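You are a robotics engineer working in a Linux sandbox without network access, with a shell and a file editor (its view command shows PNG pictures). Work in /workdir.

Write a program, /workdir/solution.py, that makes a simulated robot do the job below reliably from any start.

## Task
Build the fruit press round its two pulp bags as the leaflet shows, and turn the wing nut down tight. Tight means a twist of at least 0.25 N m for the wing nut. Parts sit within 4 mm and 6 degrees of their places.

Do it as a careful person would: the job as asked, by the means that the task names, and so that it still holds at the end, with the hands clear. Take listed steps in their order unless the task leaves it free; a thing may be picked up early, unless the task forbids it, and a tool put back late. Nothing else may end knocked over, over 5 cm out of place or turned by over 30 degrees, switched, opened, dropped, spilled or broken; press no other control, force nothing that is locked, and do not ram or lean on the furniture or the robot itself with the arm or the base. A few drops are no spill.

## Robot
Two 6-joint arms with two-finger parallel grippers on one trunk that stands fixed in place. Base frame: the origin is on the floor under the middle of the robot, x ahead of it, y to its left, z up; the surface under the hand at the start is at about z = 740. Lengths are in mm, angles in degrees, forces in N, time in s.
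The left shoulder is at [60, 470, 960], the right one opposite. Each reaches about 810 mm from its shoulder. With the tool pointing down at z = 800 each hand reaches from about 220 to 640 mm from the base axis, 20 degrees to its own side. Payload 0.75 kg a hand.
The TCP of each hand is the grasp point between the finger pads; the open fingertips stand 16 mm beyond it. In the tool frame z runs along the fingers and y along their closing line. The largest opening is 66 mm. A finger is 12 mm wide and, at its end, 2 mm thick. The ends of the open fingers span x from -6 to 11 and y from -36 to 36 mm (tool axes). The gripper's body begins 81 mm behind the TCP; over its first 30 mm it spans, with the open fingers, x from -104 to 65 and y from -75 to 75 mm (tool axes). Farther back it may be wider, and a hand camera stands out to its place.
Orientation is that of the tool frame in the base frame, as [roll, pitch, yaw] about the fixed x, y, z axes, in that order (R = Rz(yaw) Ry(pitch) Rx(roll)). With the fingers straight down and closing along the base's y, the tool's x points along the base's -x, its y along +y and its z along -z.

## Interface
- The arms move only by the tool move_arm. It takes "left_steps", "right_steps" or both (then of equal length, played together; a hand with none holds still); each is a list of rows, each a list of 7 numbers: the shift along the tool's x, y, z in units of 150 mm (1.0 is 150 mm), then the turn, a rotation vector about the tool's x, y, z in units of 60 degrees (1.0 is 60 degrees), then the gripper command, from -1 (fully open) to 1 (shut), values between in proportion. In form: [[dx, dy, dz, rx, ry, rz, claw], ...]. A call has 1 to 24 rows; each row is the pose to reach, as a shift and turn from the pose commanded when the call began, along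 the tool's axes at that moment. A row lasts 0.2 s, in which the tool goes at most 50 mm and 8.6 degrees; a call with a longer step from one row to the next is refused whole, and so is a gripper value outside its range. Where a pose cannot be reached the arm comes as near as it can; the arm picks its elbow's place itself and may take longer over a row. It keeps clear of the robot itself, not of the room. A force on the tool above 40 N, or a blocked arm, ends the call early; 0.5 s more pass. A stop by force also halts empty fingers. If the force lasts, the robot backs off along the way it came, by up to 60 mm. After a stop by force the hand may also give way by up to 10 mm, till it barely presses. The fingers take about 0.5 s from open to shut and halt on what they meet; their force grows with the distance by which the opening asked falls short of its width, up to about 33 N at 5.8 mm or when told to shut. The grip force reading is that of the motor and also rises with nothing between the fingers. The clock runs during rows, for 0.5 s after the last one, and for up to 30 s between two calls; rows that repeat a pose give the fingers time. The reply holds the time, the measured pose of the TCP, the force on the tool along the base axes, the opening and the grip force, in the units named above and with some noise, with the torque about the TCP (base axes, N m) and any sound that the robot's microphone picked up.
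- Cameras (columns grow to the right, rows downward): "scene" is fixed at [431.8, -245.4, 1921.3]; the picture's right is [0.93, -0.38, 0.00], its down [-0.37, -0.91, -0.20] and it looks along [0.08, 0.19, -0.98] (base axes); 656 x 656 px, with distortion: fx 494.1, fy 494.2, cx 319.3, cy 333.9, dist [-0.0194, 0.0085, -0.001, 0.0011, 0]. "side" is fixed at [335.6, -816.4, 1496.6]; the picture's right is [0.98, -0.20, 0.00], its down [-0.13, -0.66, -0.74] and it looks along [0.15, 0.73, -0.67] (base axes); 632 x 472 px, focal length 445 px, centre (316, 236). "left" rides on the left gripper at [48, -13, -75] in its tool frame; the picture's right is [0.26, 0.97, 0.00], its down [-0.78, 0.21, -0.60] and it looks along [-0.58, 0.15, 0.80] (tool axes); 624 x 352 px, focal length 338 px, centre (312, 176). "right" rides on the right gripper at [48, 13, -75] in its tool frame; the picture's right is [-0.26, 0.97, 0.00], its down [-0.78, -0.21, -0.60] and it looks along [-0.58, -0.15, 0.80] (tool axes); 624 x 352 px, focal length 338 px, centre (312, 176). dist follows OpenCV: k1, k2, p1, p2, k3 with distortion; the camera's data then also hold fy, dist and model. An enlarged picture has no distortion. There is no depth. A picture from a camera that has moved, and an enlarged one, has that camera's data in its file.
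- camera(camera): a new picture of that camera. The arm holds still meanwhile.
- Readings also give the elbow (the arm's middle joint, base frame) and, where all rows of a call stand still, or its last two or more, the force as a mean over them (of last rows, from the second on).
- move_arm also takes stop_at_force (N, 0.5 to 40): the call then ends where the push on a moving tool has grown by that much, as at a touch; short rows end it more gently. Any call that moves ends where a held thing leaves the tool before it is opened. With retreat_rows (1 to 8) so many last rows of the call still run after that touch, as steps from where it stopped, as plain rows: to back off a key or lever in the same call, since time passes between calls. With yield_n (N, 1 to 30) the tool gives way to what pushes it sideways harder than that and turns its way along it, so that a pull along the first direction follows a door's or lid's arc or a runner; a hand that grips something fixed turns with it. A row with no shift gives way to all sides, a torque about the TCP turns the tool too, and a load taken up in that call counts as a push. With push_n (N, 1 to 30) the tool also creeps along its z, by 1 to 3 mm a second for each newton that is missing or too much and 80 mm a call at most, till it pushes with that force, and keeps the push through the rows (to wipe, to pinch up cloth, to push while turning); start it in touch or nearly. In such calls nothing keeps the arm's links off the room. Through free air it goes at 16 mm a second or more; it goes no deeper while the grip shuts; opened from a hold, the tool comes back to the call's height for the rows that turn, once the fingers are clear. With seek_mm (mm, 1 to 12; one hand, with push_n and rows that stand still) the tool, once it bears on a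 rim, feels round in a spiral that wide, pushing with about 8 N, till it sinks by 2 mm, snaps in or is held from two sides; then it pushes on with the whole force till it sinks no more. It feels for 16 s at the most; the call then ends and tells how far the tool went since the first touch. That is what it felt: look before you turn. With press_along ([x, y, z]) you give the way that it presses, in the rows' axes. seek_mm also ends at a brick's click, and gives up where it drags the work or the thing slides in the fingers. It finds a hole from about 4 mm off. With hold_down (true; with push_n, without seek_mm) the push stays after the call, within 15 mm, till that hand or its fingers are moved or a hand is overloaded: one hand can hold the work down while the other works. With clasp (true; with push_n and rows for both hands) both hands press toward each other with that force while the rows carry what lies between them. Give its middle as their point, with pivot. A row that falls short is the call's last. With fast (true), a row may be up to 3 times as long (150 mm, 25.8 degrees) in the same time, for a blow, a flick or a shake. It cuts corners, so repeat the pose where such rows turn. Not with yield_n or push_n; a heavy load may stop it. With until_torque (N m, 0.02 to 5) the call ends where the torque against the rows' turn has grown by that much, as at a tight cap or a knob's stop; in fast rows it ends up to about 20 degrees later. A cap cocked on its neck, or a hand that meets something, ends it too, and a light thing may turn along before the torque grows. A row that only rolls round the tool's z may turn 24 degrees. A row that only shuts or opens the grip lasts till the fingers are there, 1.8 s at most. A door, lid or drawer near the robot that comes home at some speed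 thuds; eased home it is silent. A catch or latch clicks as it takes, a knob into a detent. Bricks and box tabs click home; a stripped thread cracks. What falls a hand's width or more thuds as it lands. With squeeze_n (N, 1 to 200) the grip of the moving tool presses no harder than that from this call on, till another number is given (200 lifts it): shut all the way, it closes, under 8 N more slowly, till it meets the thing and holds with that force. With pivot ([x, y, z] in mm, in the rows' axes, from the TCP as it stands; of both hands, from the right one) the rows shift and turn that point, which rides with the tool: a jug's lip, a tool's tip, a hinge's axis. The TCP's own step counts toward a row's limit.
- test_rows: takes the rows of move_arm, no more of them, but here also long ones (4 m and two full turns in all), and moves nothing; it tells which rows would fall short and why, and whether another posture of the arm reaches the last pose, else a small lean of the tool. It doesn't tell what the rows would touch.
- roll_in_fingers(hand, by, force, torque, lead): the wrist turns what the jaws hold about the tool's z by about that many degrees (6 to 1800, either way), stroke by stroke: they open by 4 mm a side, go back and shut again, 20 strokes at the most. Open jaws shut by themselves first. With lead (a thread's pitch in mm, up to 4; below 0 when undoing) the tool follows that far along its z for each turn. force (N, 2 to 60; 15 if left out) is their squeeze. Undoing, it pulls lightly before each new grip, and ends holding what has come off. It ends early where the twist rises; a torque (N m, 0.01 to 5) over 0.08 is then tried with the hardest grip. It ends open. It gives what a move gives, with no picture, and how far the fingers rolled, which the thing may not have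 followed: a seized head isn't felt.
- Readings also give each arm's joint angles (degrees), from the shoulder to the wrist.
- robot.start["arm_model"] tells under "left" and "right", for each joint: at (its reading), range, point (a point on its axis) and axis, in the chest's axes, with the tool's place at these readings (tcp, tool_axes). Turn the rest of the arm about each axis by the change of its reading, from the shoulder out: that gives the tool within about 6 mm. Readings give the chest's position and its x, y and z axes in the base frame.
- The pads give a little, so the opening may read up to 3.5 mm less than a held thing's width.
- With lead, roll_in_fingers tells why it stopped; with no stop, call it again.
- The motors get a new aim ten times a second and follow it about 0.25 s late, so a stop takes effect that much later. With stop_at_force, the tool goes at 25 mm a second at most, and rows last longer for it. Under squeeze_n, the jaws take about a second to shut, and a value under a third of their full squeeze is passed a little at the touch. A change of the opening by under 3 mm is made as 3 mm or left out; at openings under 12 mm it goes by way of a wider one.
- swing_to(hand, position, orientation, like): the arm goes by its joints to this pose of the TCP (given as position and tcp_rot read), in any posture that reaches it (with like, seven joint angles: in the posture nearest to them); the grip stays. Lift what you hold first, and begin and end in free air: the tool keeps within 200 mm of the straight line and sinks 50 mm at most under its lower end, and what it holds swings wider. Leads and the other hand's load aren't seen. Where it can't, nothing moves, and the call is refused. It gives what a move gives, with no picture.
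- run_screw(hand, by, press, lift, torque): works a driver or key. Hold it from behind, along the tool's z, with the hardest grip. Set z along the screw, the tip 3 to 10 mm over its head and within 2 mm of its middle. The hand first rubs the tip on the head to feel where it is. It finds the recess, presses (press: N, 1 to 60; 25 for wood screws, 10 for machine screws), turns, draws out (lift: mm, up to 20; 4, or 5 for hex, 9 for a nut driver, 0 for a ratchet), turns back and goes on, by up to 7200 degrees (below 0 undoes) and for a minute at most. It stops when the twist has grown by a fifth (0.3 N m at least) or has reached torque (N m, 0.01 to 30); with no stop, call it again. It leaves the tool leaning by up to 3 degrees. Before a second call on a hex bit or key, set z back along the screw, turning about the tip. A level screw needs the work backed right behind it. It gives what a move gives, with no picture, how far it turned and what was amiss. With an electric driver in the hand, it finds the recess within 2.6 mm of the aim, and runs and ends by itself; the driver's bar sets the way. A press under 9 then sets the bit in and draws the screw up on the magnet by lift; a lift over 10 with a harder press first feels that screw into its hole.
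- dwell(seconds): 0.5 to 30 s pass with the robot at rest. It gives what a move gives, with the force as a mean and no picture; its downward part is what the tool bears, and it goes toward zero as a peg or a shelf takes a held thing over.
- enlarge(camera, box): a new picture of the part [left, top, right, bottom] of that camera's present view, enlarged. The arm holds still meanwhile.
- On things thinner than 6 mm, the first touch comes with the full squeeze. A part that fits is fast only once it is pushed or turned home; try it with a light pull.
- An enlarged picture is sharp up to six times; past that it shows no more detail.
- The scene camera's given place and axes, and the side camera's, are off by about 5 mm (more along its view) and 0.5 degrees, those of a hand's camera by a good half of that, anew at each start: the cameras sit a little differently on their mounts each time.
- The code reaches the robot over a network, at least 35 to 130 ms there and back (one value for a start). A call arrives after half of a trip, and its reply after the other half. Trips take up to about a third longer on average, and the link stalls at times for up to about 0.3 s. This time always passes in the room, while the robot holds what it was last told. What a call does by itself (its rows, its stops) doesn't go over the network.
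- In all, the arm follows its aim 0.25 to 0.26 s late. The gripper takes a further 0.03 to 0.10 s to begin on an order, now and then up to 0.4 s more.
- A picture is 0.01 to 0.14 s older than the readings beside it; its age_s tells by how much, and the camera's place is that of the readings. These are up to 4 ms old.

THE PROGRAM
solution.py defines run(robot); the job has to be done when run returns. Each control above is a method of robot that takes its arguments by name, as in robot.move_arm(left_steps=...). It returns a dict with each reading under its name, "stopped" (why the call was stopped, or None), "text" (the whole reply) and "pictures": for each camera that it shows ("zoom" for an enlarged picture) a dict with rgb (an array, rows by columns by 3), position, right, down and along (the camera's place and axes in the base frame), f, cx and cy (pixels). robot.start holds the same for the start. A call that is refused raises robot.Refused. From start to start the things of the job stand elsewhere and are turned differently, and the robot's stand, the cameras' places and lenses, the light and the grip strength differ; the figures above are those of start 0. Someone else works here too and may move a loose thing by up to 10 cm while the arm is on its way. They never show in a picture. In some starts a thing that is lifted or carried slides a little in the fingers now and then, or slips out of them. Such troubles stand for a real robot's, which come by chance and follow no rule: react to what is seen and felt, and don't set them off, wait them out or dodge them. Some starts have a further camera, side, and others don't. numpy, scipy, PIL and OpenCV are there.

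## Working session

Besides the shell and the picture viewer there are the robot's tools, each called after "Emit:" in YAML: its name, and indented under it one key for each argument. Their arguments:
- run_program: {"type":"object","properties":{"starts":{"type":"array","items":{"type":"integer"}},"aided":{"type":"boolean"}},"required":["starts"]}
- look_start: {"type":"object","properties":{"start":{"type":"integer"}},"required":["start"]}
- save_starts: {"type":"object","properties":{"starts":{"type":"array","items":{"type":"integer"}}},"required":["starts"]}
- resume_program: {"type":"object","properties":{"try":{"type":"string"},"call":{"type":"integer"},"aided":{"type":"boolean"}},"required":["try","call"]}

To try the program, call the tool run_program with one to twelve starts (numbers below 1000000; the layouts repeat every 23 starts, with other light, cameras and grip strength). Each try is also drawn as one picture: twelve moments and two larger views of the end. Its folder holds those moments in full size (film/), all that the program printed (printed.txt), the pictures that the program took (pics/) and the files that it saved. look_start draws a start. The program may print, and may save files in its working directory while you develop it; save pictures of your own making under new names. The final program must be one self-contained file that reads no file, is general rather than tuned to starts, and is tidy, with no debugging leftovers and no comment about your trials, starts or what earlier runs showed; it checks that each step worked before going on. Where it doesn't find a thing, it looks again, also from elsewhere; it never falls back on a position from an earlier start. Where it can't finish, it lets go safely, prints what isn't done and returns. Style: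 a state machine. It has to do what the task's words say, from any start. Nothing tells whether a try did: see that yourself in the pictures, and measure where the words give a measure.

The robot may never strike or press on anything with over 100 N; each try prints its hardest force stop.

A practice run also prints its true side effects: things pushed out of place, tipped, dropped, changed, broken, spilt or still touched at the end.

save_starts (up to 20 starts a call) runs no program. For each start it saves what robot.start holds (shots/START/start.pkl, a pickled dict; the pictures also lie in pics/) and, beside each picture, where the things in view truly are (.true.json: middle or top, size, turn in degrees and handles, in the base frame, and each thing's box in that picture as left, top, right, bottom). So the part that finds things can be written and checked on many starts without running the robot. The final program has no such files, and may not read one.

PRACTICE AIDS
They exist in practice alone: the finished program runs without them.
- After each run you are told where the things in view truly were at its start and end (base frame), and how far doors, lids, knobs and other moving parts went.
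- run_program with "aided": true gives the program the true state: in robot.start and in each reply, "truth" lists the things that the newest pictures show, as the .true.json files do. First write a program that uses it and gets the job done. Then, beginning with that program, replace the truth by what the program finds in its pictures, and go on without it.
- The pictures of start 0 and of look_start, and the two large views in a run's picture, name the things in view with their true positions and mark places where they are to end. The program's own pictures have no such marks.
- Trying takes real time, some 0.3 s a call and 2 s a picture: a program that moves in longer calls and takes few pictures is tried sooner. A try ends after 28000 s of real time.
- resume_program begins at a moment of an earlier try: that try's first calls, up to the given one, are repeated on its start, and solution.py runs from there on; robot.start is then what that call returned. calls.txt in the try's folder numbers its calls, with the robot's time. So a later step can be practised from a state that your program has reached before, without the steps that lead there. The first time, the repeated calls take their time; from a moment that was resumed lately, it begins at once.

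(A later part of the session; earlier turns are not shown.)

Emit:
run_program:
  starts: [98,99,100,101,103,104,105,108,110,111,112,114]

```text
start 98: the program ran to its end; ended at 2275 s after 1800 calls; force stops 0; side effects: press lid0 on the floor; picture: runs/025_start98/film.png
truly, at the start (base frame, mm): spindle sleeve middle [355.0, -175.0, 792.0], turned -90.0 degrees; stave middle [397.0, 127.0, 812.0], turned -51.0 degrees; stave middle [455.0, 110.0, 757.0], turned 170.0 degrees; stave middle [516.0, 403.0, 757.0], turned -109.0 degrees; stave middle [496.0, 233.0, 812.0], turned 24.0 degrees; stave middle [340.0, 22.0, 757.0], turned 37.0 degrees; stave middle [626.0, 111.0, 812.0], turned 85.0 degrees; stave middle [513.0, 180.0, 812.0], turned 90.0 degrees; stave middle [315.0, 106.0, 757.0], turned -14.0 degrees; stave middle [454.0, 379.0, 757.0], turned -130.0 degrees; stave middle [714.0, 390.0, 745.0], turned -47.0 degrees; top hoop middle [395.0, 230.0, 761.0], turned -90.0 degrees; pulp bag middle [595.0, -215.0, 795.0], turned -90.0 degrees; half-round board middle [510.0, -215.0, 763.0], turned -90.0 degrees; press block middle [367.0, -235.0, 764.0], turned -11.0 degrees; pulp bag middle [607.0, -378.0, 795.0], turned 48.0 degrees
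truly, at the end (base frame, mm): spindle sleeve middle [520.0, -19.0, 858.0], turned 66.0 degrees; stave middle [554.0, 27.0, 852.0], turned -126.0 degrees; stave middle [465.0, -38.0, 852.0], turned 18.0 degrees; stave middle [486.0, 27.0, 852.0], turned -54.0 degrees; stave middle [520.0, 38.0, 852.0], turned 90.0 degrees; stave middle [520.0, -79.0, 852.0], turned 90.0 degrees; stave middle [576.0, -2.0, 852.0], turned 18.0 degrees; stave middle [576.0, -38.0, 852.0], turned -18.0 degrees; stave middle [554.0, -67.0, 852.0], turned 126.0 degrees; stave middle [486.0, -67.0, 852.0], turned 54.0 degrees; stave middle [465.0, -2.0, 852.0], turned 162.0 degrees; top hoop middle [520.0, -20.0, 906.0], turned -80.0 degrees; pulp bag middle [488.0, -20.0, 861.0], turned -90.0 degrees; half-round board middle [313.0, -435.0, 11.0], turned 10.0 degrees; press block middle [367.0, -235.0, 764.0], turned -11.0 degrees; pulp bag middle [554.0, -20.0, 861.0], turned 90.0 degrees
PICK: the left arm stopped: stopped in row 6 (left hand): the held thing left the tool; the commanded pose is now the measured one
HAND_OVER: the board has left the left hand
PICK: the board is not where it was
CHOOSE: no board is in view
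CHOOSE: no board is in view
CHOOSE: no board is in view
CHOOSE: no board is in view
CHOOSE: no board is in view
CHOOSE: no board is in view
CHOOSE: no board is in view
CHOOSE: no board is in view
CHOOSE: no board is in view
CHOOSE: no board is in view
CHOOSE: no board is in view
CHOOSE: no board is in view
CHOOSE: no board is in view
CHOOSE: no board is in view
CHOOSE: no board is in view
Not done: fit the board, fit the block, fit the block, fit the plate, fit the nut, tighten the wing nut
time 2275 calls 1799 pics 707 cpu 381

start 99: the program ran to its end; ended at 2043 s after 1559 calls; force stops 0; side effects: none; picture: runs/025_start99/film.png
truly, at the start (base frame, mm): spindle sleeve middle [355.0, -175.0, 792.0], turned -90.0 degrees; stave middle [620.0, 362.0, 764.0], turned 87.0 degrees; stave middle [525.0, 284.0, 812.0], turned -90.0 degrees; stave middle [489.0, 110.0, 757.0], turned 173.0 degrees; stave middle [459.0, 398.0, 757.0], turned -103.0 degrees; stave middle [356.0, 64.0, 757.0], turned 173.0 degrees; stave middle [598.0, 117.0, 757.0], turned 179.0 degrees; stave middle [389.0, 113.0, 757.0], turned 173.0 degrees; stave middle [700.0, 326.0, 745.0], turned -37.0 degrees; stave middle [654.0, 420.0, 754.0], turned 0.0 degrees; stave middle [639.0, 259.0, 756.0], turned 0.0 degrees; top hoop middle [393.0, 258.0, 761.0], turned 72.0 degrees; pulp bag middle [619.0, -228.0, 795.0], turned -160.0 degrees; half-round board middle [497.0, -230.0, 763.0], turned -119.0 degrees; press block middle [430.0, -215.0, 764.0], turned -90.0 degrees; pulp bag middle [694.0, -369.0, 760.0], turned 105.0 degrees
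truly, at the end (base frame, mm): spindle sleeve middle [520.0, -20.0, 858.0], turned -3.0 degrees; stave middle [575.0, -3.0, 852.0], turned -163.0 degrees; stave middle [574.0, -39.0, 852.0], turned -19.0 degrees; stave middle [520.0, 37.0, 852.0], turned -91.0 degrees; stave middle [486.0, 27.0, 852.0], turned -55.0 degrees; stave middle [554.0, 26.0, 852.0], turned 53.0 degrees; stave middle [484.0, -67.0, 852.0], turned 53.0 degrees; stave middle [518.0, -78.0, 852.0], turned 89.0 degrees; stave middle [464.0, -38.0, 852.0], turned 17.0 degrees; stave middle [552.0, -68.0, 852.0], turned 125.0 degrees; stave middle [464.0, -2.0, 852.0], turned 161.0 degrees; top hoop middle [518.0, -20.0, 905.0], turned 157.0 degrees; pulp bag middle [552.0, -22.0, 861.0], turned -91.0 degrees; half-round board middle [519.0, -51.0, 915.0], turned -179.0 degrees; press block middle [538.0, -22.0, 938.0], turned -91.0 degrees; pulp bag middle [490.0, -21.0, 861.0], turned 87.0 degrees
HAND_OVER: the left arm stopped: stopped in row 12 (left hand): the held thing left the tool; the commanded pose is now the measured one
PICK: the left arm stopped: stopped in row 7 (left hand): the held thing left the tool; the commanded pose is now the measured one
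PUT: the right arm stopped: stopped in row 5 (right hand): the held thing left the tool; the commanded pose is now the measured one
The press is built and the wing nut is tight.
time 2043 calls 1556 pics 589 cpu 251

start 100: the program ran to its end; ended at 2501 s after 2000 calls; force stops 0; side effects: press lid1 on the floor; picture: runs/025_start100/film.png
truly, at the start (base frame, mm): spindle sleeve middle [355.0, -75.0, 792.0], turned -90.0 degrees; stave middle [491.0, 516.0, 756.0], turned -90.0 degrees; stave middle [360.0, 194.0, 757.0], turned 170.0 degrees; stave middle [407.0, 430.0, 812.0], turned -27.0 degrees; stave middle [587.0, 261.0, 781.0], turned 113.0 degrees; stave middle [589.0, 434.0, 801.0], turned 90.0 degrees; stave middle [625.0, 447.0, 757.0], turned -173.0 degrees; stave middle [452.0, 458.0, 757.0], turned 171.0 degrees; stave middle [631.0, 531.0, 745.0], turned -98.0 degrees; stave middle [619.0, -53.0, 757.0], turned 171.0 degrees; stave middle [528.0, 592.0, 755.0], turned -179.0 degrees; top hoop middle [395.0, 330.0, 761.0], turned -90.0 degrees; pulp bag middle [607.0, -134.0, 795.0], turned 44.0 degrees; half-round board middle [455.0, -147.0, 763.0], turned 175.0 degrees; press block middle [321.0, 26.0, 764.0], turned 59.0 degrees; pulp bag middle [652.0, -234.0, 792.0], turned 167.0 degrees
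truly, at the end (base frame, mm): spindle sleeve middle [520.0, 79.0, 858.0], turned 92.0 degrees; stave middle [555.0, 33.0, 852.0], turned -54.0 degrees; stave middle [520.0, 21.0, 852.0], turned -90.0 degrees; stave middle [575.0, 62.0, 852.0], turned -18.0 degrees; stave middle [575.0, 98.0, 852.0], turned 18.0 degrees; stave middle [520.0, 138.0, 852.0], turned 90.0 degrees; stave middle [465.0, 97.0, 852.0], turned -18.0 degrees; stave middle [486.0, 127.0, 852.0], turned -54.0 degrees; stave middle [486.0, 33.0, 852.0], turned 54.0 degrees; stave middle [465.0, 61.0, 852.0], turned 19.0 degrees; stave middle [555.0, 127.0, 852.0], turned 54.0 degrees; top hoop middle [520.0, 81.0, 906.0], turned -108.0 degrees; pulp bag middle [551.0, 76.0, 861.0], turned 90.0 degrees; half-round board middle [520.0, 112.0, 915.0], turned -180.0 degrees; press block middle [322.0, 26.0, 764.0], turned 60.0 degrees; pulp bag middle [488.0, 80.0, 861.0], turned -92.0 degrees
PUT: the right arm did not get where it was sent
PUT: the hoop does not go into its place
PUT: the hoop does not go into its place
PUT: the hoop does not go into its place
PUT: the hoop does not go into its place
HAND_OVER: the board has left the left hand
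HAND_OVER: the board has left the right hand
CHOOSE: no board is in view
CHOOSE: no board is in view
CHOOSE: no board is in view
CHOOSE: no board is in view
CHOOSE: no board is in view
CHOOSE: no board is in view
CHOOSE: no board is in view
CHOOSE: no board is in view
cut off
time 2501 calls 1998 pics 711 cpu 319

start 101: the program ran to its end; ended at 1738 s after 1310 calls; force stops 0; side effects: none; picture: runs/025_start101/film.png
truly, at the start (base frame, mm): spindle sleeve middle [355.0, -175.0, 792.0], turned -90.0 degrees; stave middle [598.0, 493.0, 745.0], turned -173.0 degrees; stave middle [398.0, 447.0, 745.0], turned 78.0 degrees; stave middle [435.0, 197.0, 776.0], turned 141.0 degrees; stave middle [538.0, 396.0, 812.0], turned 147.0 degrees; stave middle [357.0, 86.0, 757.0], turned 171.0 degrees; stave middle [639.0, 386.0, 756.0], turned 180.0 degrees; stave middle [485.0, 364.0, 757.0], turned -144.0 degrees; stave middle [521.0, 116.0, 757.0], turned 171.0 degrees; stave middle [565.0, 326.0, 812.0], turned 0.0 degrees; stave middle [409.0, 357.0, 757.0], turned 175.0 degrees; top hoop middle [395.0, 230.0, 761.0], turned -90.0 degrees; pulp bag middle [672.0, -156.0, 763.0], turned -32.0 degrees; half-round board middle [510.0, -215.0, 763.0], turned -90.0 degrees; press block middle [570.0, -286.0, 764.0], turned 100.0 degrees; pulp bag middle [604.0, -439.0, 795.0], turned 96.0 degrees
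truly, at the end (base frame, mm): spindle sleeve middle [519.0, -20.0, 858.0], turned 159.0 degrees; stave middle [465.0, -38.0, 852.0], turned 17.0 degrees; stave middle [465.0, -2.0, 852.0], turned 162.0 degrees; stave middle [486.0, -67.0, 852.0], turned 54.0 degrees; stave middle [576.0, -2.0, 852.0], turned 18.0 degrees; stave middle [520.0, -78.0, 852.0], turned 90.0 degrees; stave middle [554.0, -67.0, 852.0], turned 126.0 degrees; stave middle [520.0, 38.0, 852.0], turned -90.0 degrees; stave middle [575.0, -38.0, 852.0], turned -18.0 degrees; stave middle [554.0, 27.0, 852.0], turned 54.0 degrees; stave middle [485.0, 27.0, 852.0], turned -54.0 degrees; top hoop middle [519.0, -20.0, 905.0], turned 4.0 degrees; pulp bag middle [736.0, -218.0, 760.0], turned -5.0 degrees; half-round board middle [510.0, -215.0, 763.0], turned -90.0 degrees; press block middle [570.0, -286.0, 764.0], turned 100.0 degrees; pulp bag middle [553.0, -20.0, 861.0], turned -89.0 degrees
PICK: the stave is not where it was
Not done: fit the bag, fit the board, fit the board, fit the block, fit the block, fit the plate, fit the nut, tighten the wing nut
time 1738 calls 1309 pics 499 cpu 201

start 103: the program ran to its end; ended at 1788 s after 1325 calls; force stops 0; side effects: none; picture: runs/025_start103/film.png
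truly, at the start (base frame, mm): spindle sleeve middle [355.0, -175.0, 792.0], turned -90.0 degrees; stave middle [611.0, 269.0, 812.0], turned -81.0 degrees; stave middle [369.0, 340.0, 757.0], turned 171.0 degrees; stave middle [359.0, -17.0, 757.0], turned 167.0 degrees; stave middle [420.0, 118.0, 757.0], turned 171.0 degrees; stave middle [521.0, 356.0, 812.0], turned 19.0 degrees; stave middle [432.0, 345.0, 812.0], turned 114.0 degrees; stave middle [658.0, 330.0, 765.0], turned -180.0 degrees; stave middle [558.0, 356.0, 767.0], turned 180.0 degrees; stave middle [627.0, 384.0, 759.0], turned -180.0 degrees; stave middle [486.0, 405.0, 757.0], turned -100.0 degrees; top hoop middle [395.0, 230.0, 761.0], turned -90.0 degrees; pulp bag middle [553.0, -204.0, 795.0], turned 122.0 degrees; half-round board middle [516.0, -463.0, 760.0], turned -8.0 degrees; press block middle [408.0, -177.0, 764.0], turned -66.0 degrees; pulp bag middle [587.0, -352.0, 795.0], turned -87.0 degrees
truly, at the end (base frame, mm): spindle sleeve middle [519.0, -21.0, 858.0], turned 43.0 degrees; stave middle [574.0, -4.0, 852.0], turned -163.0 degrees; stave middle [464.0, -1.0, 852.0], turned -20.0 degrees; stave middle [463.0, -37.0, 852.0], turned 16.0 degrees; stave middle [517.0, -78.0, 852.0], turned 88.0 degrees; stave middle [573.0, -40.0, 852.0], turned 160.0 degrees; stave middle [554.0, 26.0, 852.0], turned 52.0 degrees; stave middle [551.0, -68.0, 852.0], turned -56.0 degrees; stave middle [520.0, 38.0, 852.0], turned 88.0 degrees; stave middle [483.0, -66.0, 852.0], turned -128.0 degrees; stave middle [485.0, 27.0, 852.0], turned -56.0 degrees; top hoop middle [517.0, -21.0, 905.0], turned -41.0 degrees; pulp bag middle [552.0, -21.0, 861.0], turned 87.0 degrees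; half-round board middle [520.0, 11.0, 915.0], turned -2.0 degrees; press block middle [497.0, -20.0, 938.0], turned -93.0 degrees; pulp bag middle [490.0, -22.0, 861.0], turned 87.0 degrees
PICK: the left hand meets something on its way to the stave
PUT: the stave does not go into its place
The press is built and the wing nut is tight.
time 1788 calls 1322 pics 505 cpu 179

start 104: the program ran to its end; ended at 1580 s after 1213 calls; force stops 0; side effects: none; picture: runs/025_start104/film.png
truly, at the start (base frame, mm): spindle sleeve middle [355.0, -175.0, 792.0], turned -90.0 degrees; stave middle [421.0, 158.0, 757.0], turned 172.0 degrees; stave middle [617.0, 132.0, 812.0], turned 102.0 degrees; stave middle [333.0, 87.0, 757.0], turned -86.0 degrees; stave middle [552.0, 408.0, 812.0], turned 173.0 degrees; stave middle [530.0, 163.0, 781.0], turned 163.0 degrees; stave middle [587.0, 406.0, 812.0], turned 171.0 degrees; stave middle [480.0, 302.0, 767.0], turned 77.0 degrees; stave middle [477.0, 335.0, 757.0], turned 80.0 degrees; stave middle [543.0, 361.0, 812.0], turned 137.0 degrees; stave middle [364.0, -28.0, 757.0], turned -104.0 degrees; top hoop middle [350.0, 301.0, 761.0], turned 23.0 degrees; pulp bag middle [604.0, -351.0, 795.0], turned 8.0 degrees; half-round board middle [510.0, -215.0, 763.0], turned -90.0 degrees; press block middle [344.0, -380.0, 764.0], turned 0.0 degrees; pulp bag middle [410.0, -308.0, 795.0], turned 4.0 degrees
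truly, at the end (base frame, mm): spindle sleeve middle [521.0, -20.0, 858.0], turned 57.0 degrees; stave middle [465.0, -2.0, 852.0], turned -18.0 degrees; stave middle [576.0, -2.0, 852.0], turned 18.0 degrees; stave middle [486.0, -66.0, 852.0], turned 54.0 degrees; stave middle [554.0, -67.0, 852.0], turned -54.0 degrees; stave middle [575.0, -38.0, 852.0], turned 162.0 degrees; stave middle [554.0, 27.0, 852.0], turned -126.0 degrees; stave middle [521.0, -78.0, 852.0], turned -90.0 degrees; stave middle [486.0, 27.0, 852.0], turned -54.0 degrees; stave middle [520.0, 38.0, 852.0], turned 90.0 degrees; stave middle [465.0, -38.0, 852.0], turned 18.0 degrees; top hoop middle [521.0, -20.0, 905.0], turned 15.0 degrees; pulp bag middle [491.0, -19.0, 861.0], turned 90.0 degrees; half-round board middle [520.0, 12.0, 915.0], turned 0.0 degrees; press block middle [499.0, -20.0, 938.0], turned -90.0 degrees; pulp bag middle [552.0, -19.0, 861.0], turned -91.0 degrees
PICK: the board is not where it was
The press is built and the wing nut is tight.
time 1580 calls 1211 pics 468 cpu 156

start 105: the program ran to its end; ended at 1717 s after 1153 calls; force stops 0; side effects: none; picture: runs/025_start105/film.png
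truly, at the start (base frame, mm): spindle sleeve middle [405.0, -75.0, 792.0], turned -90.0 degrees; stave middle [682.0, 258.0, 812.0], turned 113.0 degrees; stave middle [392.0, 169.0, 757.0], turned -164.0 degrees; stave middle [480.0, 272.0, 776.0], turned 122.0 degrees; stave middle [617.0, 493.0, 757.0], turned -136.0 degrees; stave middle [443.0, 451.0, 757.0], turned 174.0 degrees; stave middle [549.0, 592.0, 755.0], turned -177.0 degrees; stave middle [663.0, 442.0, 800.0], turned 93.0 degrees; stave middle [588.0, 256.0, 781.0], turned 135.0 degrees; stave middle [489.0, 212.0, 757.0], turned 174.0 degrees; stave middle [529.0, 452.0, 757.0], turned 175.0 degrees; top hoop middle [445.0, 330.0, 761.0], turned -90.0 degrees; pulp bag middle [657.0, -137.0, 795.0], turned -29.0 degrees; half-round board middle [410.0, -362.0, 759.0], turned 180.0 degrees; press block middle [373.0, 21.0, 764.0], turned -146.0 degrees; pulp bag middle [499.0, -227.0, 795.0], turned 17.0 degrees
truly, at the end (base frame, mm): spindle sleeve middle [570.0, 80.0, 858.0], turned 10.0 degrees; stave middle [604.0, 33.0, 852.0], turned 126.0 degrees; stave middle [570.0, 138.0, 852.0], turned -91.0 degrees; stave middle [625.0, 62.0, 852.0], turned -18.0 degrees; stave middle [536.0, 127.0, 852.0], turned -54.0 degrees; stave middle [536.0, 33.0, 852.0], turned -126.0 degrees; stave middle [604.0, 127.0, 852.0], turned -126.0 degrees; stave middle [698.0, 608.0, 745.0], turned -14.0 degrees; stave middle [625.0, 98.0, 852.0], turned 18.0 degrees; stave middle [570.0, 22.0, 852.0], turned 90.0 degrees; stave middle [515.0, 98.0, 852.0], turned -18.0 degrees; top hoop middle [445.0, 330.0, 761.0], turned -90.0 degrees; pulp bag middle [657.0, -137.0, 795.0], turned -29.0 degrees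; half-round board middle [410.0, -363.0, 759.0], turned 180.0 degrees; press block middle [373.0, 21.0, 764.0], turned -145.0 degrees; pulp bag middle [499.0, -227.0, 795.0], turned 17.0 degrees
HAND_OVER: the stave has moved in the hand
PICK: the stave is not where it was
PICK: the stave is not where it was
PICK: the stave is not where it was
PICK: a pose is out of the left arm's reach
PICK: the left hand meets something on its way to the stave
Not done: fit the stave, fit the hoop, fit the bag, fit the bag, fit the board, fit the board, fit the block, fit the block, fit the plate, fit the nut, tighten the wing nut
time 1717 calls 1153 pics 426 cpu 668

start 108: the program ran to its end; ended at 1881 s after 1477 calls; force stops 0; side effects: none; picture: runs/025_start108/film.png
truly, at the start (base frame, mm): spindle sleeve middle [355.0, -175.0, 792.0], turned -90.0 degrees; stave middle [433.0, 329.0, 757.0], turned 170.0 degrees; stave middle [703.0, 229.0, 745.0], turned -167.0 degrees; stave middle [362.0, -12.0, 757.0], turned 169.0 degrees; stave middle [728.0, 350.0, 745.0], turned 23.0 degrees; stave middle [371.0, 71.0, 757.0], turned 170.0 degrees; stave middle [704.0, 180.0, 745.0], turned -175.0 degrees; stave middle [477.0, 125.0, 757.0], turned 170.0 degrees; stave middle [472.0, 389.0, 757.0], turned -140.0 degrees; stave middle [584.0, 363.0, 757.0], turned 174.0 degrees; stave middle [330.0, 24.0, 757.0], turned 7.0 degrees; top hoop middle [356.0, 209.0, 761.0], turned 102.0 degrees; pulp bag middle [606.0, -232.0, 795.0], turned -167.0 degrees; half-round board middle [510.0, -215.0, 763.0], turned -90.0 degrees; press block middle [545.0, -380.0, 764.0], turned -46.0 degrees; pulp bag middle [686.0, -291.0, 760.0], turned -45.0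 degrees
truly, at the end (base frame, mm): spindle sleeve middle [520.0, -20.0, 858.0], turned 60.0 degrees; stave middle [520.0, 38.0, 852.0], turned -90.0 degrees; stave middle [486.0, 27.0, 852.0], turned 126.0 degrees; stave middle [465.0, -37.0, 852.0], turned 18.0 degrees; stave middle [465.0, -2.0, 852.0], turned 162.0 degrees; stave middle [554.0, 27.0, 852.0], turned -126.0 degrees; stave middle [486.0, -67.0, 852.0], turned 54.0 degrees; stave middle [576.0, -2.0, 852.0], turned -162.0 degrees; stave middle [554.0, -67.0, 852.0], turned -54.0 degrees; stave middle [520.0, -78.0, 852.0], turned 89.0 degrees; stave middle [575.0, -38.0, 852.0], turned 162.0 degrees; top hoop middle [522.0, -20.0, 905.0], turned 91.0 degrees; pulp bag middle [552.0, -20.0, 861.0], turned -89.0 degrees; half-round board middle [521.0, -49.0, 915.0], turned -180.0 degrees; press block middle [542.0, -19.0, 938.0], turned 88.0 degrees; pulp bag middle [490.0, -23.0, 861.0], turned 90.0 degrees
PICK: the right arm finds no way to its work
HAND_OVER: the board has left the left hand
The press is built and the wing nut is tight.
time 1881 calls 1477 pics 555 cpu 209

start 110: the program ran to its end; ended at 1593 s after 1255 calls; force stops 0; side effects: none; picture: runs/025_start110/film.png
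truly, at the start (base frame, mm): spindle sleeve middle [355.0, -175.0, 792.0], turned -90.0 degrees; stave middle [405.0, 366.0, 757.0], turned 172.0 degrees; stave middle [597.0, 81.0, 765.0], turned 111.0 degrees; stave middle [622.0, 119.0, 757.0], turned 111.0 degrees; stave middle [516.0, 302.0, 767.0], turned -93.0 degrees; stave middle [396.0, -149.0, 757.0], turned 172.0 degrees; stave middle [572.0, 417.0, 800.0], turned -95.0 degrees; stave middle [522.0, 127.0, 772.0], turned 83.0 degrees; stave middle [536.0, 376.0, 757.0], turned 172.0 degrees; stave middle [631.0, 177.0, 812.0], turned 110.0 degrees; stave middle [337.0, 85.0, 757.0], turned 172.0 degrees; top hoop middle [395.0, 230.0, 761.0], turned -90.0 degrees; pulp bag middle [595.0, -215.0, 795.0], turned -90.0 degrees; half-round board middle [510.0, -215.0, 763.0], turned -90.0 degrees; press block middle [394.0, -243.0, 764.0], turned -124.0 degrees; pulp bag middle [618.0, -404.0, 795.0], turned -120.0 degrees
truly, at the end (base frame, mm): spindle sleeve middle [520.0, -20.0, 858.0], turned 107.0 degrees; stave middle [520.0, 38.0, 852.0], turned -90.0 degrees; stave middle [759.0, 169.0, 745.0], turned 106.0 degrees; stave middle [701.0, 97.0, 745.0], turned -88.0 degrees; stave middle [554.0, -67.0, 852.0], turned 126.0 degrees; stave middle [520.0, -78.0, 852.0], turned 90.0 degrees; stave middle [554.0, 27.0, 852.0], turned -126.0 degrees; stave middle [575.0, -2.0, 852.0], turned -163.0 degrees; stave middle [486.0, -67.0, 852.0], turned -126.0 degrees; stave middle [575.0, -38.0, 852.0], turned -18.0 degrees; stave middle [486.0, 27.0, 852.0], turned -53.0 degrees; top hoop middle [395.0, 230.0, 761.0], turned -90.0 degrees; pulp bag middle [595.0, -215.0, 795.0], turned -90.0 degrees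; half-round board middle [510.0, -215.0, 763.0], turned -90.0 degrees; press block middle [394.0, -243.0, 764.0], turned -124.0 degrees; pulp bag middle [618.0, -404.0, 795.0], turned -120.0 degrees
PICK: the stave is not where it was
PICK: the stave is not where it was
CHOOSE: no stave can be taken
CHOOSE: no stave can be taken
CHOOSE: no stave can be taken
CHOOSE: no stave can be taken
CHOOSE: no stave can be taken
CHOOSE: no stave can be taken
CHOOSE: no stave can be taken
CHOOSE: no stave can be taken
CHOOSE: no stave can be taken
CHOOSE: no stave can be taken
CHOOSE: no stave can be taken
Not done: fit the stave, fit the stave, fit the hoop, fit the bag, fit the bag, fit the board, fit the board, fit the block, fit the block, fit the plate, fit the nut, tighten the wing nut
time 1592 calls 1254 pics 497 cpu 369

start 111: the program ran to its end; ended at 1508 s after 1185 calls; force stops 4, the hardest at 40 N; side effects: none; picture: runs/025_start111/film.png
truly, at the start (base frame, mm): spindle sleeve middle [355.0, -175.0, 792.0], turned -90.0 degrees; stave middle [521.0, 419.0, 800.0], turned 95.0 degrees; stave middle [494.0, 390.0, 757.0], turned -115.0 degrees; stave middle [456.0, 113.0, 757.0], turned 170.0 degrees; stave middle [575.0, 258.0, 812.0], turned -64.0 degrees; stave middle [377.0, 349.0, 757.0], turned 170.0 degrees; stave middle [476.0, 344.0, 812.0], turned 154.0 degrees; stave middle [619.0, 385.0, 757.0], turned -171.0 degrees; stave middle [313.0, 112.0, 757.0], turned 6.0 degrees; stave middle [520.0, 169.0, 813.0], turned 0.0 degrees; stave middle [484.0, 192.0, 812.0], turned -71.0 degrees; top hoop middle [365.0, 234.0, 761.0], turned -104.0 degrees; pulp bag middle [624.0, -233.0, 795.0], turned -42.0 degrees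; half-round board middle [495.0, -282.0, 763.0], turned 101.0 degrees; press block middle [315.0, 18.0, 764.0], turned 97.0 degrees; pulp bag middle [689.0, -359.0, 766.0], turned 125.0 degrees
truly, at the end (base frame, mm): spindle sleeve middle [503.0, -13.0, 858.0], turned -47.0 degrees; stave middle [467.0, 32.0, 852.0], turned -52.0 degrees; stave middle [470.0, -62.0, 852.0], turned 56.0 degrees; stave middle [500.0, 44.0, 852.0], turned -88.0 degrees; stave middle [558.0, -30.0, 852.0], turned 164.0 degrees; stave middle [447.0, 2.0, 852.0], turned -16.0 degrees; stave middle [535.0, 34.0, 852.0], turned -124.0 degrees; stave middle [538.0, -60.0, 852.0], turned -52.0 degrees; stave middle [505.0, -72.0, 852.0], turned -88.0 degrees; stave middle [487.0, 175.0, 812.0], turned 2.0 degrees; stave middle [557.0, 6.0, 852.0], turned -160.0 degrees; top hoop middle [339.0, 234.0, 761.0], turned -102.0 degrees; pulp bag middle [614.0, -223.0, 795.0], turned -40.0 degrees; half-round board middle [488.0, -277.0, 763.0], turned 103.0 degrees; press block middle [296.0, 16.0, 764.0], turned 99.0 degrees; pulp bag middle [686.0, -353.0, 766.0], turned 121.0 degrees
he stop); the commanded pose is now the measured one
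RECOVER: the left arm stopped: stopped in row 6 (left hand): the force on the tool passed its limit at 40 N (the readings are from after the stop); the commanded pose is now the measured one
RECOVER: the left arm stopped: stopped in row 5 (left hand): the force on the tool passed its limit at 40 N (the readings are from after the stop); the commanded pose is now the measured one
RECOVER: the left arm stopped: stopped in row 5 (left hand): the force on the tool passed its limit at 40 N (the readings are from after the stop); the commanded pose is now the measured one
RECOVER: the left arm stopped: stopped in row 7 (left hand): the held thing left the tool; the commanded pose is now the measured one
PICK: the stave is not where it was
PICK: the stave is not where it was
PUT: the left arm stopped: stopped in row 5 (left hand): the arm was blocked (hand on something outside); the commanded pose is now the measured one
PUT: the left arm stopped: stopped in row 5 (left hand): the arm was blocked (hand on something outside); the commanded pose is now the measured one
PUT: the left arm stopped: stopped in row 4 (left hand): the arm was blocked (hand on something outside); the commanded pose is now the measured one
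PICK: the stave is not where it was
PICK: the stave is not where it was
CHOOSE: no stave is in view
PICK: the left arm stopped: stopped in row 7 (left hand): the held thing left the tool; the commanded pose is now the measured one
NUDGE: the left arm stopped: stopped in row 4 (left hand): the arm was blocked (hand on something outside); the commanded pose is now the measured one
SURVEY: the scene camera does not show the press clearly
SURVEY: the scene camera does not show the press clearly
SURVEY: the scene camera does not show the press clearly
SURVEY: the scene camera does not show the press clearly
SURVEY: the scene camera does not show the press clearly
SURVEY: the scene camera does not show the press clearly
SURVEY: the scene camera does not show the press clearly
SURVEY: the scene camera does not show the press clearly
SURVEY: the scene camera does not show the press clearly
SURVEY: the scene camera does not show the press clearly
SURVEY: the scene camera does not show the press clearly
Not done: fit the stave, fit the hoop, fit the bag, fit the bag, fit the board, fit the board, fit the block, fit the block, fit the plate, fit the nut, tighten the wing nut
time 1507 calls 1182 pics 501 cpu 267

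start 112: the program ran to its end; ended at 1968 s after 1611 calls; force stops 0; side effects: none; picture: runs/025_start112/film.png
truly, at the start (base frame, mm): spindle sleeve middle [405.0, -125.0, 792.0], turned -90.0 degrees; stave middle [522.0, 181.0, 757.0], turned 174.0 degrees; stave middle [504.0, 443.0, 757.0], turned -69.0 degrees; stave middle [408.0, 80.0, 757.0], turned 174.0 degrees; stave middle [621.0, 170.0, 812.0], turned -2.0 degrees; stave middle [505.0, 389.0, 757.0], turned 174.0 degrees; stave middle [482.0, 437.0, 767.0], turned -54.0 degrees; stave middle [473.0, 180.0, 812.0], turned -62.0 degrees; stave middle [594.0, 395.0, 812.0], turned 88.0 degrees; stave middle [575.0, 539.0, 755.0], turned 175.0 degrees; stave middle [376.0, 98.0, 757.0], turned 80.0 degrees; top hoop middle [445.0, 280.0, 761.0], turned -90.0 degrees; pulp bag middle [675.0, -150.0, 795.0], turned 53.0 degrees; half-round board middle [560.0, -165.0, 763.0], turned -90.0 degrees; press block middle [378.0, -55.0, 764.0], turned -38.0 degrees; pulp bag middle [643.0, -324.0, 795.0], turned 120.0 degrees
truly, at the end (base frame, mm): spindle sleeve middle [557.0, 22.0, 858.0], turned 114.0 degrees; stave middle [568.0, 79.0, 852.0], turned -101.0 degrees; stave middle [514.0, -17.0, 852.0], turned -137.0 degrees; stave middle [424.0, 79.0, 788.0], turned 169.0 degrees; stave middle [614.0, 29.0, 852.0], turned 7.0 degrees; stave middle [545.0, -34.0, 852.0], turned 79.0 degrees; stave middle [532.0, 75.0, 852.0], turned -65.0 degrees; stave middle [581.0, -30.0, 852.0], turned -65.0 degrees; stave middle [607.0, -6.0, 852.0], turned 151.0 degrees; stave middle [599.0, 62.0, 852.0], turned 43.0 degrees; stave middle [499.0, 16.0, 852.0], turned 7.0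 degrees; top hoop middle [556.0, 23.0, 905.0], turned 140.0 degrees; pulp bag middle [589.0, 15.0, 861.0], turned 77.0 degrees; half-round board middle [550.0, -7.0, 915.0], turned 169.0 degrees; press block middle [579.0, 18.0, 938.0], turned 79.0 degrees; pulp bag middle [528.0, 27.0, 861.0], turned -102.0 degrees
PUT: the hoop does not go into its place
PUT: the hoop does not go into its place
PICK: the right arm stopped: stopped in row 7 (right hand): the held thing left the tool; the commanded pose is now the measured one
The press is built and the wing nut is tight.
time 1968 calls 1610 pics 560 cpu 179

start 114: the program ran to its end; ended at 2501 s after 2063 calls; force stops 0; side effects: none; picture: runs/025_start114/film.png
truly, at the start (base frame, mm): spindle sleeve middle [355.0, -75.0, 792.0], turned -90.0 degrees; stave middle [496.0, 477.0, 757.0], turned 172.0 degrees; stave middle [518.0, 435.0, 802.0], turned 90.0 degrees; stave middle [551.0, 210.0, 757.0], turned 172.0 degrees; stave middle [387.0, 221.0, 757.0], turned 172.0 degrees; stave middle [339.0, 211.0, 757.0], turned 172.0 degrees; stave middle [646.0, 446.0, 752.0], turned 180.0 degrees; stave middle [570.0, 517.0, 756.0], turned -90.0 degrees; stave middle [563.0, 351.0, 812.0], turned -47.0 degrees; stave middle [529.0, 275.0, 767.0], turned -88.0 degrees; stave middle [426.0, 251.0, 812.0], turned -58.0 degrees; top hoop middle [370.0, 395.0, 761.0], turned -69.0 degrees; pulp bag middle [595.0, -115.0, 795.0], turned -90.0 degrees; half-round board middle [510.0, -115.0, 763.0], turned -90.0 degrees; press block middle [316.0, -198.0, 764.0], turned -167.0 degrees; pulp bag middle [623.0, -321.0, 795.0], turned 76.0 degrees
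truly, at the end (base frame, mm): spindle sleeve middle [520.0, 79.0, 858.0], turned -138.0 degrees; stave middle [486.0, 32.0, 852.0], turned -126.0 degrees; stave middle [555.0, 32.0, 852.0], turned 126.0 degrees; stave middle [465.0, 98.0, 852.0], turned -18.0 degrees; stave middle [486.0, 126.0, 852.0], turned -54.0 degrees; stave middle [520.0, 21.0, 852.0], turned -90.0 degrees; stave middle [465.0, 62.0, 852.0], turned 18.0 degrees; stave middle [521.0, 137.0, 852.0], turned -89.0 degrees; stave middle [576.0, 62.0, 852.0], turned -18.0 degrees; stave middle [576.0, 97.0, 852.0], turned 18.0 degrees; stave middle [555.0, 126.0, 852.0], turned 54.0 degrees; top hoop middle [521.0, 79.0, 905.0], turned 81.0 degrees; pulp bag middle [490.0, 80.0, 861.0], turned -90.0 degrees; half-round board middle [521.0, 109.0, 915.0], turned 0.0 degrees; press block middle [540.0, 79.0, 938.0], turned 90.0 degrees; pulp bag middle [552.0, 78.0, 861.0], turned 87.0 degrees
PICK: the sleeve lies otherwise than it seemed
PICK: the left hand did not get hold of the stave
PICK: the stave is not where it was
NUDGE: the stave is not where it was
PICK: the left hand meets something on its way to the stave
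NUDGE: the stave is not where it was
PUT: the hoop does not go into its place
PUT: the hoop does not go into its place
PUT: the hoop does not go into its place
PUT: the hoop does not go into its place
PUT: the hoop does not go into its place
PUT: the hoop does not go into its place
cut off
time 2501 calls 2062 pics 739 cpu 351
```

```bash
cd /workdir; for s in 98 100 108; do echo == $s; W=190 ./st 25 $s | grep -B4 -A2 "board has left"; done
```

```text
== 98
993s c815 PUT [-31 0 861] drop 36 q[40 42 44 29 67 -54] score 2.5
1024s c841 PICK board[-10 -195 764] right w43 pad[0 0 0] dir[0.02,0.51,-0.86] q[17 42 91 45 44 80] then left score 11.7 skew 0
1040s c853 HAND_OVER board[-185 -38 920] left w42 pad[-0 18 5] dir[-0.38,-0.65,-0.66] q[48 38 69 51 63 -59] then None score -1.7 skew 0
1055s c866 STOPPED row 1 (left hand): the held thing left the tool
1059s c869 PRINT HAND_OVER: the board has left the left hand
1060s c870 SURVEY board 
1129s c927 PICK board[-10 -326 763] right w42 pad[-0 17 6] dir[0.03,-0.64,-0.77] q[32 52 72 -32 79 -41] then None score 9.7 skew 0
== 100
1567s c1272 PUT [-31 0 861] drop 36 q[23 28 87 77 62 -108] score 3.7
1609s c1304 PICK board[7 -366 764] right w43 pad[0 0 0] dir[-0.19,0.61,-0.77] q[5 51 76 45 69 52] then left score 5.7 skew 0
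1624s c1316 HAND_OVER board[-138 -64 920] left w42 pad[-0 18 5] dir[0.12,-0.74,-0.66] q[45 19 102 57 30 -83] then None score -2.0 skew 0
1643s c1332 STOPPED row 1 (left hand): the held thing left the tool
1647s c1335 PRINT HAND_OVER: the board has left the left hand
1648s c1336 SURVEY board 
1716s c1393 PICK board[-65 -228 764] right w43 pad[0 0 4] dir[0.35,-0.05,-0.94] q[44 38 91 -22 41 64] then left score 5.5 skew 0
--
1779s c1446 PICK board[-100 -142 763] right w43 pad[0 0 4] dir[0.62,0.6,-0.5] q[50 40 115 12 -36 -8] then left score 5.1 skew 0
1799s c1462 HAND_OVER board[-138 -64 920] left w42 pad[-0 16 -7] dir[0.13,-0.61,-0.78] q[49 22 90 28 37 -51] then None score -2.1 skew 0
1824s c1482 HAND_OVER board[-183 -134 920] right w42 pad[-0 -18 5] dir[-0.42,0.89,-0.15] q[28 35 101 90 82 101] then None score -3.4 skew 0
1851s c1499 STOPPED row 2 (right hand): the held thing left the tool
1855s c1502 PRINT HAND_OVER: the board has left the right hand
1856s c1503 SURVEY board 
1932s c1562 PRINT CHOOSE: no board is in view
== 108
1127s c906 PUT [-31 0 861] drop 36 q[25 44 56 -109 -75 87] score 2.8
1163s c937 PICK board[-10 -195 763] right w43 pad[0 0 4] dir[-0.0,0.63,-0.77] q[14 44 88 -122 -48 68] then left score 11.4 skew 0
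1177s c948 HAND_OVER board[-185 23 1000] left w41 pad[-1 19 4] dir[0.32,-0.57,-0.76] q[59 8 95 4 35 -3] then None score -2.2 skew 0
1202s c965 STOPPED row 1 (left hand): the held thing left the tool
1205s c968 PRINT HAND_OVER: the board has left the left hand
1206s c969 SURVEY board 
1278s c1028 PICK board[-66 -410 763] right w41 pad[-1 21 6] dir[0.06,0.64,-0.76] q[-18 35 108 53 60 -136] then None score 9.1 skew 0
```

```bash
cd /workdir && ./lg 25 98 853 870 | cut -c1-180 | grep -v "cal \|survey"; grep -h "HAND_OVER board" runs/02[0-5]*/log.txt | grep -v PRINT | sed 's/.*board\[/[/; s/q\[.*then/ /; s/  */ /g' | cut -c1-120; grep -c "HAND_OVER: the board" runs/02[0-5]*/printed.txt | grep -v ":0"
```

```text
1040s c853 fit138 look_in_hand board q0.81 views [320,321] d [0.2 -0.4 0.6 -0.6 0.2 -0.6] at [-9.2 -194.8 836.5]
1040s c853 CARRY board 
1040s c853 HAND_OVER board pass take board[-185 -38 920] left w42 pad[-0 18 5] dir[-0.38,-0.65,-0.66] q[48 38 69 51 63 -59] way[0 0 70] then None score -1.7 skew 0
1043s c854 swing r [36 19 113 85 50 90] 1 err [0.2 -0.4 -0.2 -0.6 -0.1 0.6]
1044s c855 glide r 2mm miss [-0.1 -0.1 0.2] F [-0 -0 2] open 41.8
1044s c857 fit139 look_in_hand board q0.84 views [322,323] d [0.1 -0.1 -0.1 0.8 -0.4 0.5] at [-183.5 -39.4 920.6]
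1046s c858 jaws l 58 -> 58.5 force 0.0
1048s c859 swing l [48 35 61 48 70 -50] 1 err [0.3 0.1 -0.1 -0.5 0.2 0.3]
1049s c860 glide l 5mm miss [1.4 0.2 -0.4] F [-8 6 -1] open 58.5
1049s c861 fit140 close_in board q0.81 views [324] d [-0.8 0.7 -0.7 0.4 0.3 -0.2] at [-184.4 -38.7 919.9]
1050s c862 glide l 37mm miss [-0.6 1.4 -1.2] F [1 -1 3] open 58.5
1050s c863 fit141 close_in board q0.83 views [324,325] d [-0.6 1.4 -0.3 0.9 -0.1 0.7] at [-184.2 -38.1 920.3]
1052s c864 glide l 34mm miss [0.5 -0.5 -0.4] F [1 -1 3] open 58.5
1053s c865 jaws l 0 -> 39.6 force 33.0
1055s c866 STOPPED move_arm stopped in row 1 (left hand): the held thing left the tool; the commanded pose is now the measured one [([-0.06,0.04,0.02],[0.2,1.4,-0.4]),([-0.18,-0.13
1056s c867 jaws r 53 -> 52.9 force 0.0
1058s c868 glide r 74mm miss [0.6 0.3 7.1] F [5 4 -3] open 52.9
1059s c869 glide l 1mm miss [-0.3 0.7 -0.5] F [3 -2 -2] open 0.0
1059s c869 PRINT HAND_OVER: the board has left the left hand
1059s c869 RECOVER board 
1060s c870 SURVEY board 
[-250. -22. 920.] left w41 pad[-1. 22. 5.] dir[0.04, -0.97, -0.25] None score -3.0 skew 0
[-200. 48. 920.] left w42 pad[-0. 18. -5.] dir[0.22, -0.92, -0.32] None score -2.4 skew 0
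[-182. 18. 920.] left w41 pad[-1. 19. 4.] dir[0.01, -0.96, -0.28] None score -2.8 skew 0
[-132. -52. 1000.] left w42 pad[-0. 15. -4.] dir[0.96, -0.27, 0.01] None score -4.9 skew 0
[-134. -152. 1000.] left w42 pad[ -0. -16. -7.] dir[0.39, -0.87, 0.31] None score -1.7 skew 0
[-184. -151. 920.] left w42 pad[-0. 17. -6.] dir[0.18, -0.96, -0.2] None score -2.7 skew 0
[-138. -64. 920.] left w42 pad[-0. 18. 5.] dir[0.12, -0.74, -0.66] None score -2.0 skew 0
[-183. 6. 1000.] left w42 pad[ -0. -16. -7.] dir[-0.42, -0.9, 0.11] None score -1.7 skew 0
[-138. -64. 920.] left w42 pad[-0. 16. -7.] dir[0.13, -0.61, -0.78] None score -2.1 skew 0
[-183. -134. 920.] right w42 pad[ -0. -18. 5.] dir[-0.42, 0.89, -0.15] None score -3.4 skew 0
[-185. -32. 920.] left w42 pad[-0. 18. 5.] dir[-0.39, -0.64, -0.66] None score -2.0 skew 0
[-185. 23. 1000.] left w41 pad[-1. 19. 4.] dir[0.32, -0.57, -0.76] None score -2.2 skew 0
[-140. -100. 920.] left w41 pad[ -1. -21. -6.] dir[0.93, -0.13, -0.34] None score -2.5 skew 0
[-185. -76. 920.] left w41 pad[-1. 19. 4.] dir[0.11, -0.99, -0.06] None score -2.3 skew 0
[-140. -6. 1000.] left w42 pad[-0. 17. -6.] dir[0.35, -0.89, 0.3] None score -2.5 skew 0
[-185. -38. 920.] left w42 pad[-0. 18. 5.] dir[-0.38, -0.65, -0.66] None score -1.7 skew 0
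[-185. 102. 920.] left w42 pad[ -0. -18. -5.] dir[-0.67, -0.55, -0.5] None score -1.6 skew 0
runs/025_start100/printed.txt:2
runs/025_start108/printed.txt:1
runs/025_start98/printed.txt:1
```

```bash
cd /workdir && cat fv.py | head -30; ./lg 25 108 955 969 | cut -c1-150 | grep "fit\|jaws\|STOP"; ./lg 25 100 1322 1336 | cut -c1-150 | grep "fit\|jaws\|STOP"; ./lg 25 100 1470 1503 | cut -c1-150 | grep "fit\|jaws\|STOP\|EXAM"; for f in runs/02[0-5]*/log.txt; do awk -v f=$f '/HAND_OVER board pass/{h=1; split($0,a,"pad"); split(a[2],b,"]"); pad=b[1]} h&&/jaws . 0 ->/{print f, pad, $0; h=0}' $f; done | sed 's/runs.//; s/.log.txt//' | cut -c1-100
```

```text
import sys,cv2,numpy as np
# fv.py run start n n n ... : fit overlays in rows up to 1500 px
out=sys.argv[1]; ims=[]
for a in sys.argv[2:]:
    if ':' in a: d='/workdir/runs/%03d_start%s'%(int(a.split(':')[0]),a.split(':')[1]); continue
    if a[0]=='p':
        import glob; fs=sorted(glob.glob(d+'/pics/*.png'),key=lambda f:int(f.split('/')[-1].split('_')[0])); fs=[f for f in fs if not f.split('/')[-1].startswith('000')]; im=cv2.imread(fs[int(a[1:])-1]); ims.append(cv2.resize(im,(im.shape[1]*300//im.shape[0],300),interpolation=cv2.INTER_AREA)); continue
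    lo,hi=(a.split('-')*2)[:2]
    for n in range(int(lo),int(hi)+1):
        im=cv2.imread(d+'/fits/%03d.jpg'%n)
        if im is not None: ims+=np.split(im,im.shape[1]//300,1)
rows=[[]]
for im in ims:
    if sum(i.shape[1] for i in rows[-1])+im.shape[1]>1600: rows.append([])
    rows[-1].append(im)
rows=[np.hstack(r) for r in rows]; W=max(r.shape[1] for r in rows)
cv2.imwrite(f'/workdir/tmp/{out}.png',np.vstack([np.pad(r,((0,0),(0,W-r.shape[1]),(0,0))) for r in rows]))
1189s c955 jaws l 57 -> 56.9 force 0.1
1193s c958 fit146 close_in board q0.86 views [358] d [-0.2 0.9 3 1 0.3 -0.2] at [-187.2 23.5 1004 ]
1195s c960 fit147 close_in board q0.86 views [358,359] d [-0.4 1.1 2.3 1.2 0.3 -0.3] at [-187.4 23.7 1003.4]
1200s c964 jaws l 0 -> 39.4 force 29.7
1202s c965 STOPPED move_arm stopped in row 1 (left hand): the held thing left the tool; the commanded pose is now the measured one [([-0.14,-0.13,0.0]
1202s c966 jaws r 53 -> 53.0 force 0.1
1633s c1324 fit179 close_in board q0.79 views [448] d [-0.2 0.3 -0.2 0 1.5 0.9] at [-140.3 -62.3 920.3]
1635s c1326 fit180 close_in board q0.79 views [448,449] d [-1.2 2.3 0.6 0.5 2.5 0.5] at [-141.3 -60.3 921.1]
1642s c1331 jaws l 0 -> 39.3 force 28.9
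1643s c1332 STOPPED move_arm stopped in row 1 (left hand): the held thing left the tool; the commanded pose is now the measured one [([-0.05,-0.12,0.1
1644s c1333 jaws r 53 -> 53.0 force 0.1
1814s c1472 fit196 close_in board q0.78 views [501] d [-1.5 1.8 1.8 0 -0.6 0.6] at [-141 -64.3 919.3]
1815s c1474 fit197 close_in board q0.84 views [501,502] d [-1.5 2.2 2 -0.3 -0.6 0.8] at [-141.1 -63.9 919.5]
1820s c1477 jaws l 0 -> 40.9 force 29.0
1821s c1478 jaws r 53 -> 53.0 force 0.1
1824s c1482 fit198 look_in_hand board q0.88 views [503,504] d [-2.1 0.4 -1.4 1.5 -0.2 -1.6] at [-140.6 -65.2 918.9]
1836s c1489 fit199 look_in_hand board q0.81 views [505,506] d [-0.7 -0.2 0.1 -0.2 0.8 0.5] at [-183.1 -135.4 921.9]
1838s c1490 jaws r 58 -> 58.0 force 0.0
1844s c1493 fit200 close_in board q0.87 views [507] d [1 -1.7 1.7 0.8 0.6 0.2] at [-182.2 -137.1 923.5]
1845s c1495 fit201 close_in board q0.90 views [507,508] d [1.2 -1.8 1.8 0.8 0.7 0.2] at [-182 -137.3 923.7]
1850s c1498 jaws r 0 -> 40.9 force 29.0
1851s c1499 STOPPED move_arm stopped in row 2 (right hand): the held thing left the tool; the commanded pose is now the measured one [([0.1,-0.03,0.11
1852s c1500 jaws l 52 -> 52.4 force 0.0
024_start47 [-1. 22.  5. 1846s c1330 u243   jaws l 0 -> 40.0 force 21.0
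024_start47 [-0. 18. -5. 1931s c1393 u249   jaws l 0 -> 40.6 force 20.9
024_start56 [-1. 19.  4. 1171s c930 u104   jaws l 0 -> 39.8 force 24.9
024_start56 [-0. 15. -4. 1254s c990 u111   jaws l 0 -> 41.4 force 25.3
024_start72 [ -0. -16.  -7. 1273s c1014 u113   jaws l 0 -> 40.6 force 32.3
024_start72 [-0. 17. -6. 1340s c1075 u118   jaws l 0 -> 41.2 force 33.0
025_start100 [-0. 18.  5. 1642s c1331 u183   jaws l 0 -> 39.3 force 28.9
025_start100 [ -0. -16.  -7. 1752s c1418 u192   jaws l 0 -> 39.8 force 28.6
025_start100 [-0. 16. -7. 1820s c1477 u197   jaws l 0 -> 40.9 force 29.0
025_start100 [ -0. -18.   5. 1850s c1498 u198   jaws r 0 -> 40.9 force 29.0
025_start104 [-0. 18.  5. 965s c776 u116   jaws l 0 -> 39.7 force 33.3
025_start108 [-1. 19.  4. 1200s c964 u159   jaws l 0 -> 39.4 force 29.7
025_start112 [ -1. -21.  -6. 1380s c1167 u138   jaws l 0 -> 40.0 force 29.6
025_start114 [-1. 19.  4. 2074s c1742 u321   jaws l 0 -> 39.5 force 31.9
025_start114 [-0. 17. -6. 2155s c1804 u327   jaws l 0 -> 40.6 force 32.0
025_start98 [-0. 18.  5. 1053s c865 u123   jaws l 0 -> 39.6 force 33.0
025_start98 [ -0. -18.  -5. 1211s c983 u152   jaws l 0 -> 40.3 force 32.9
```

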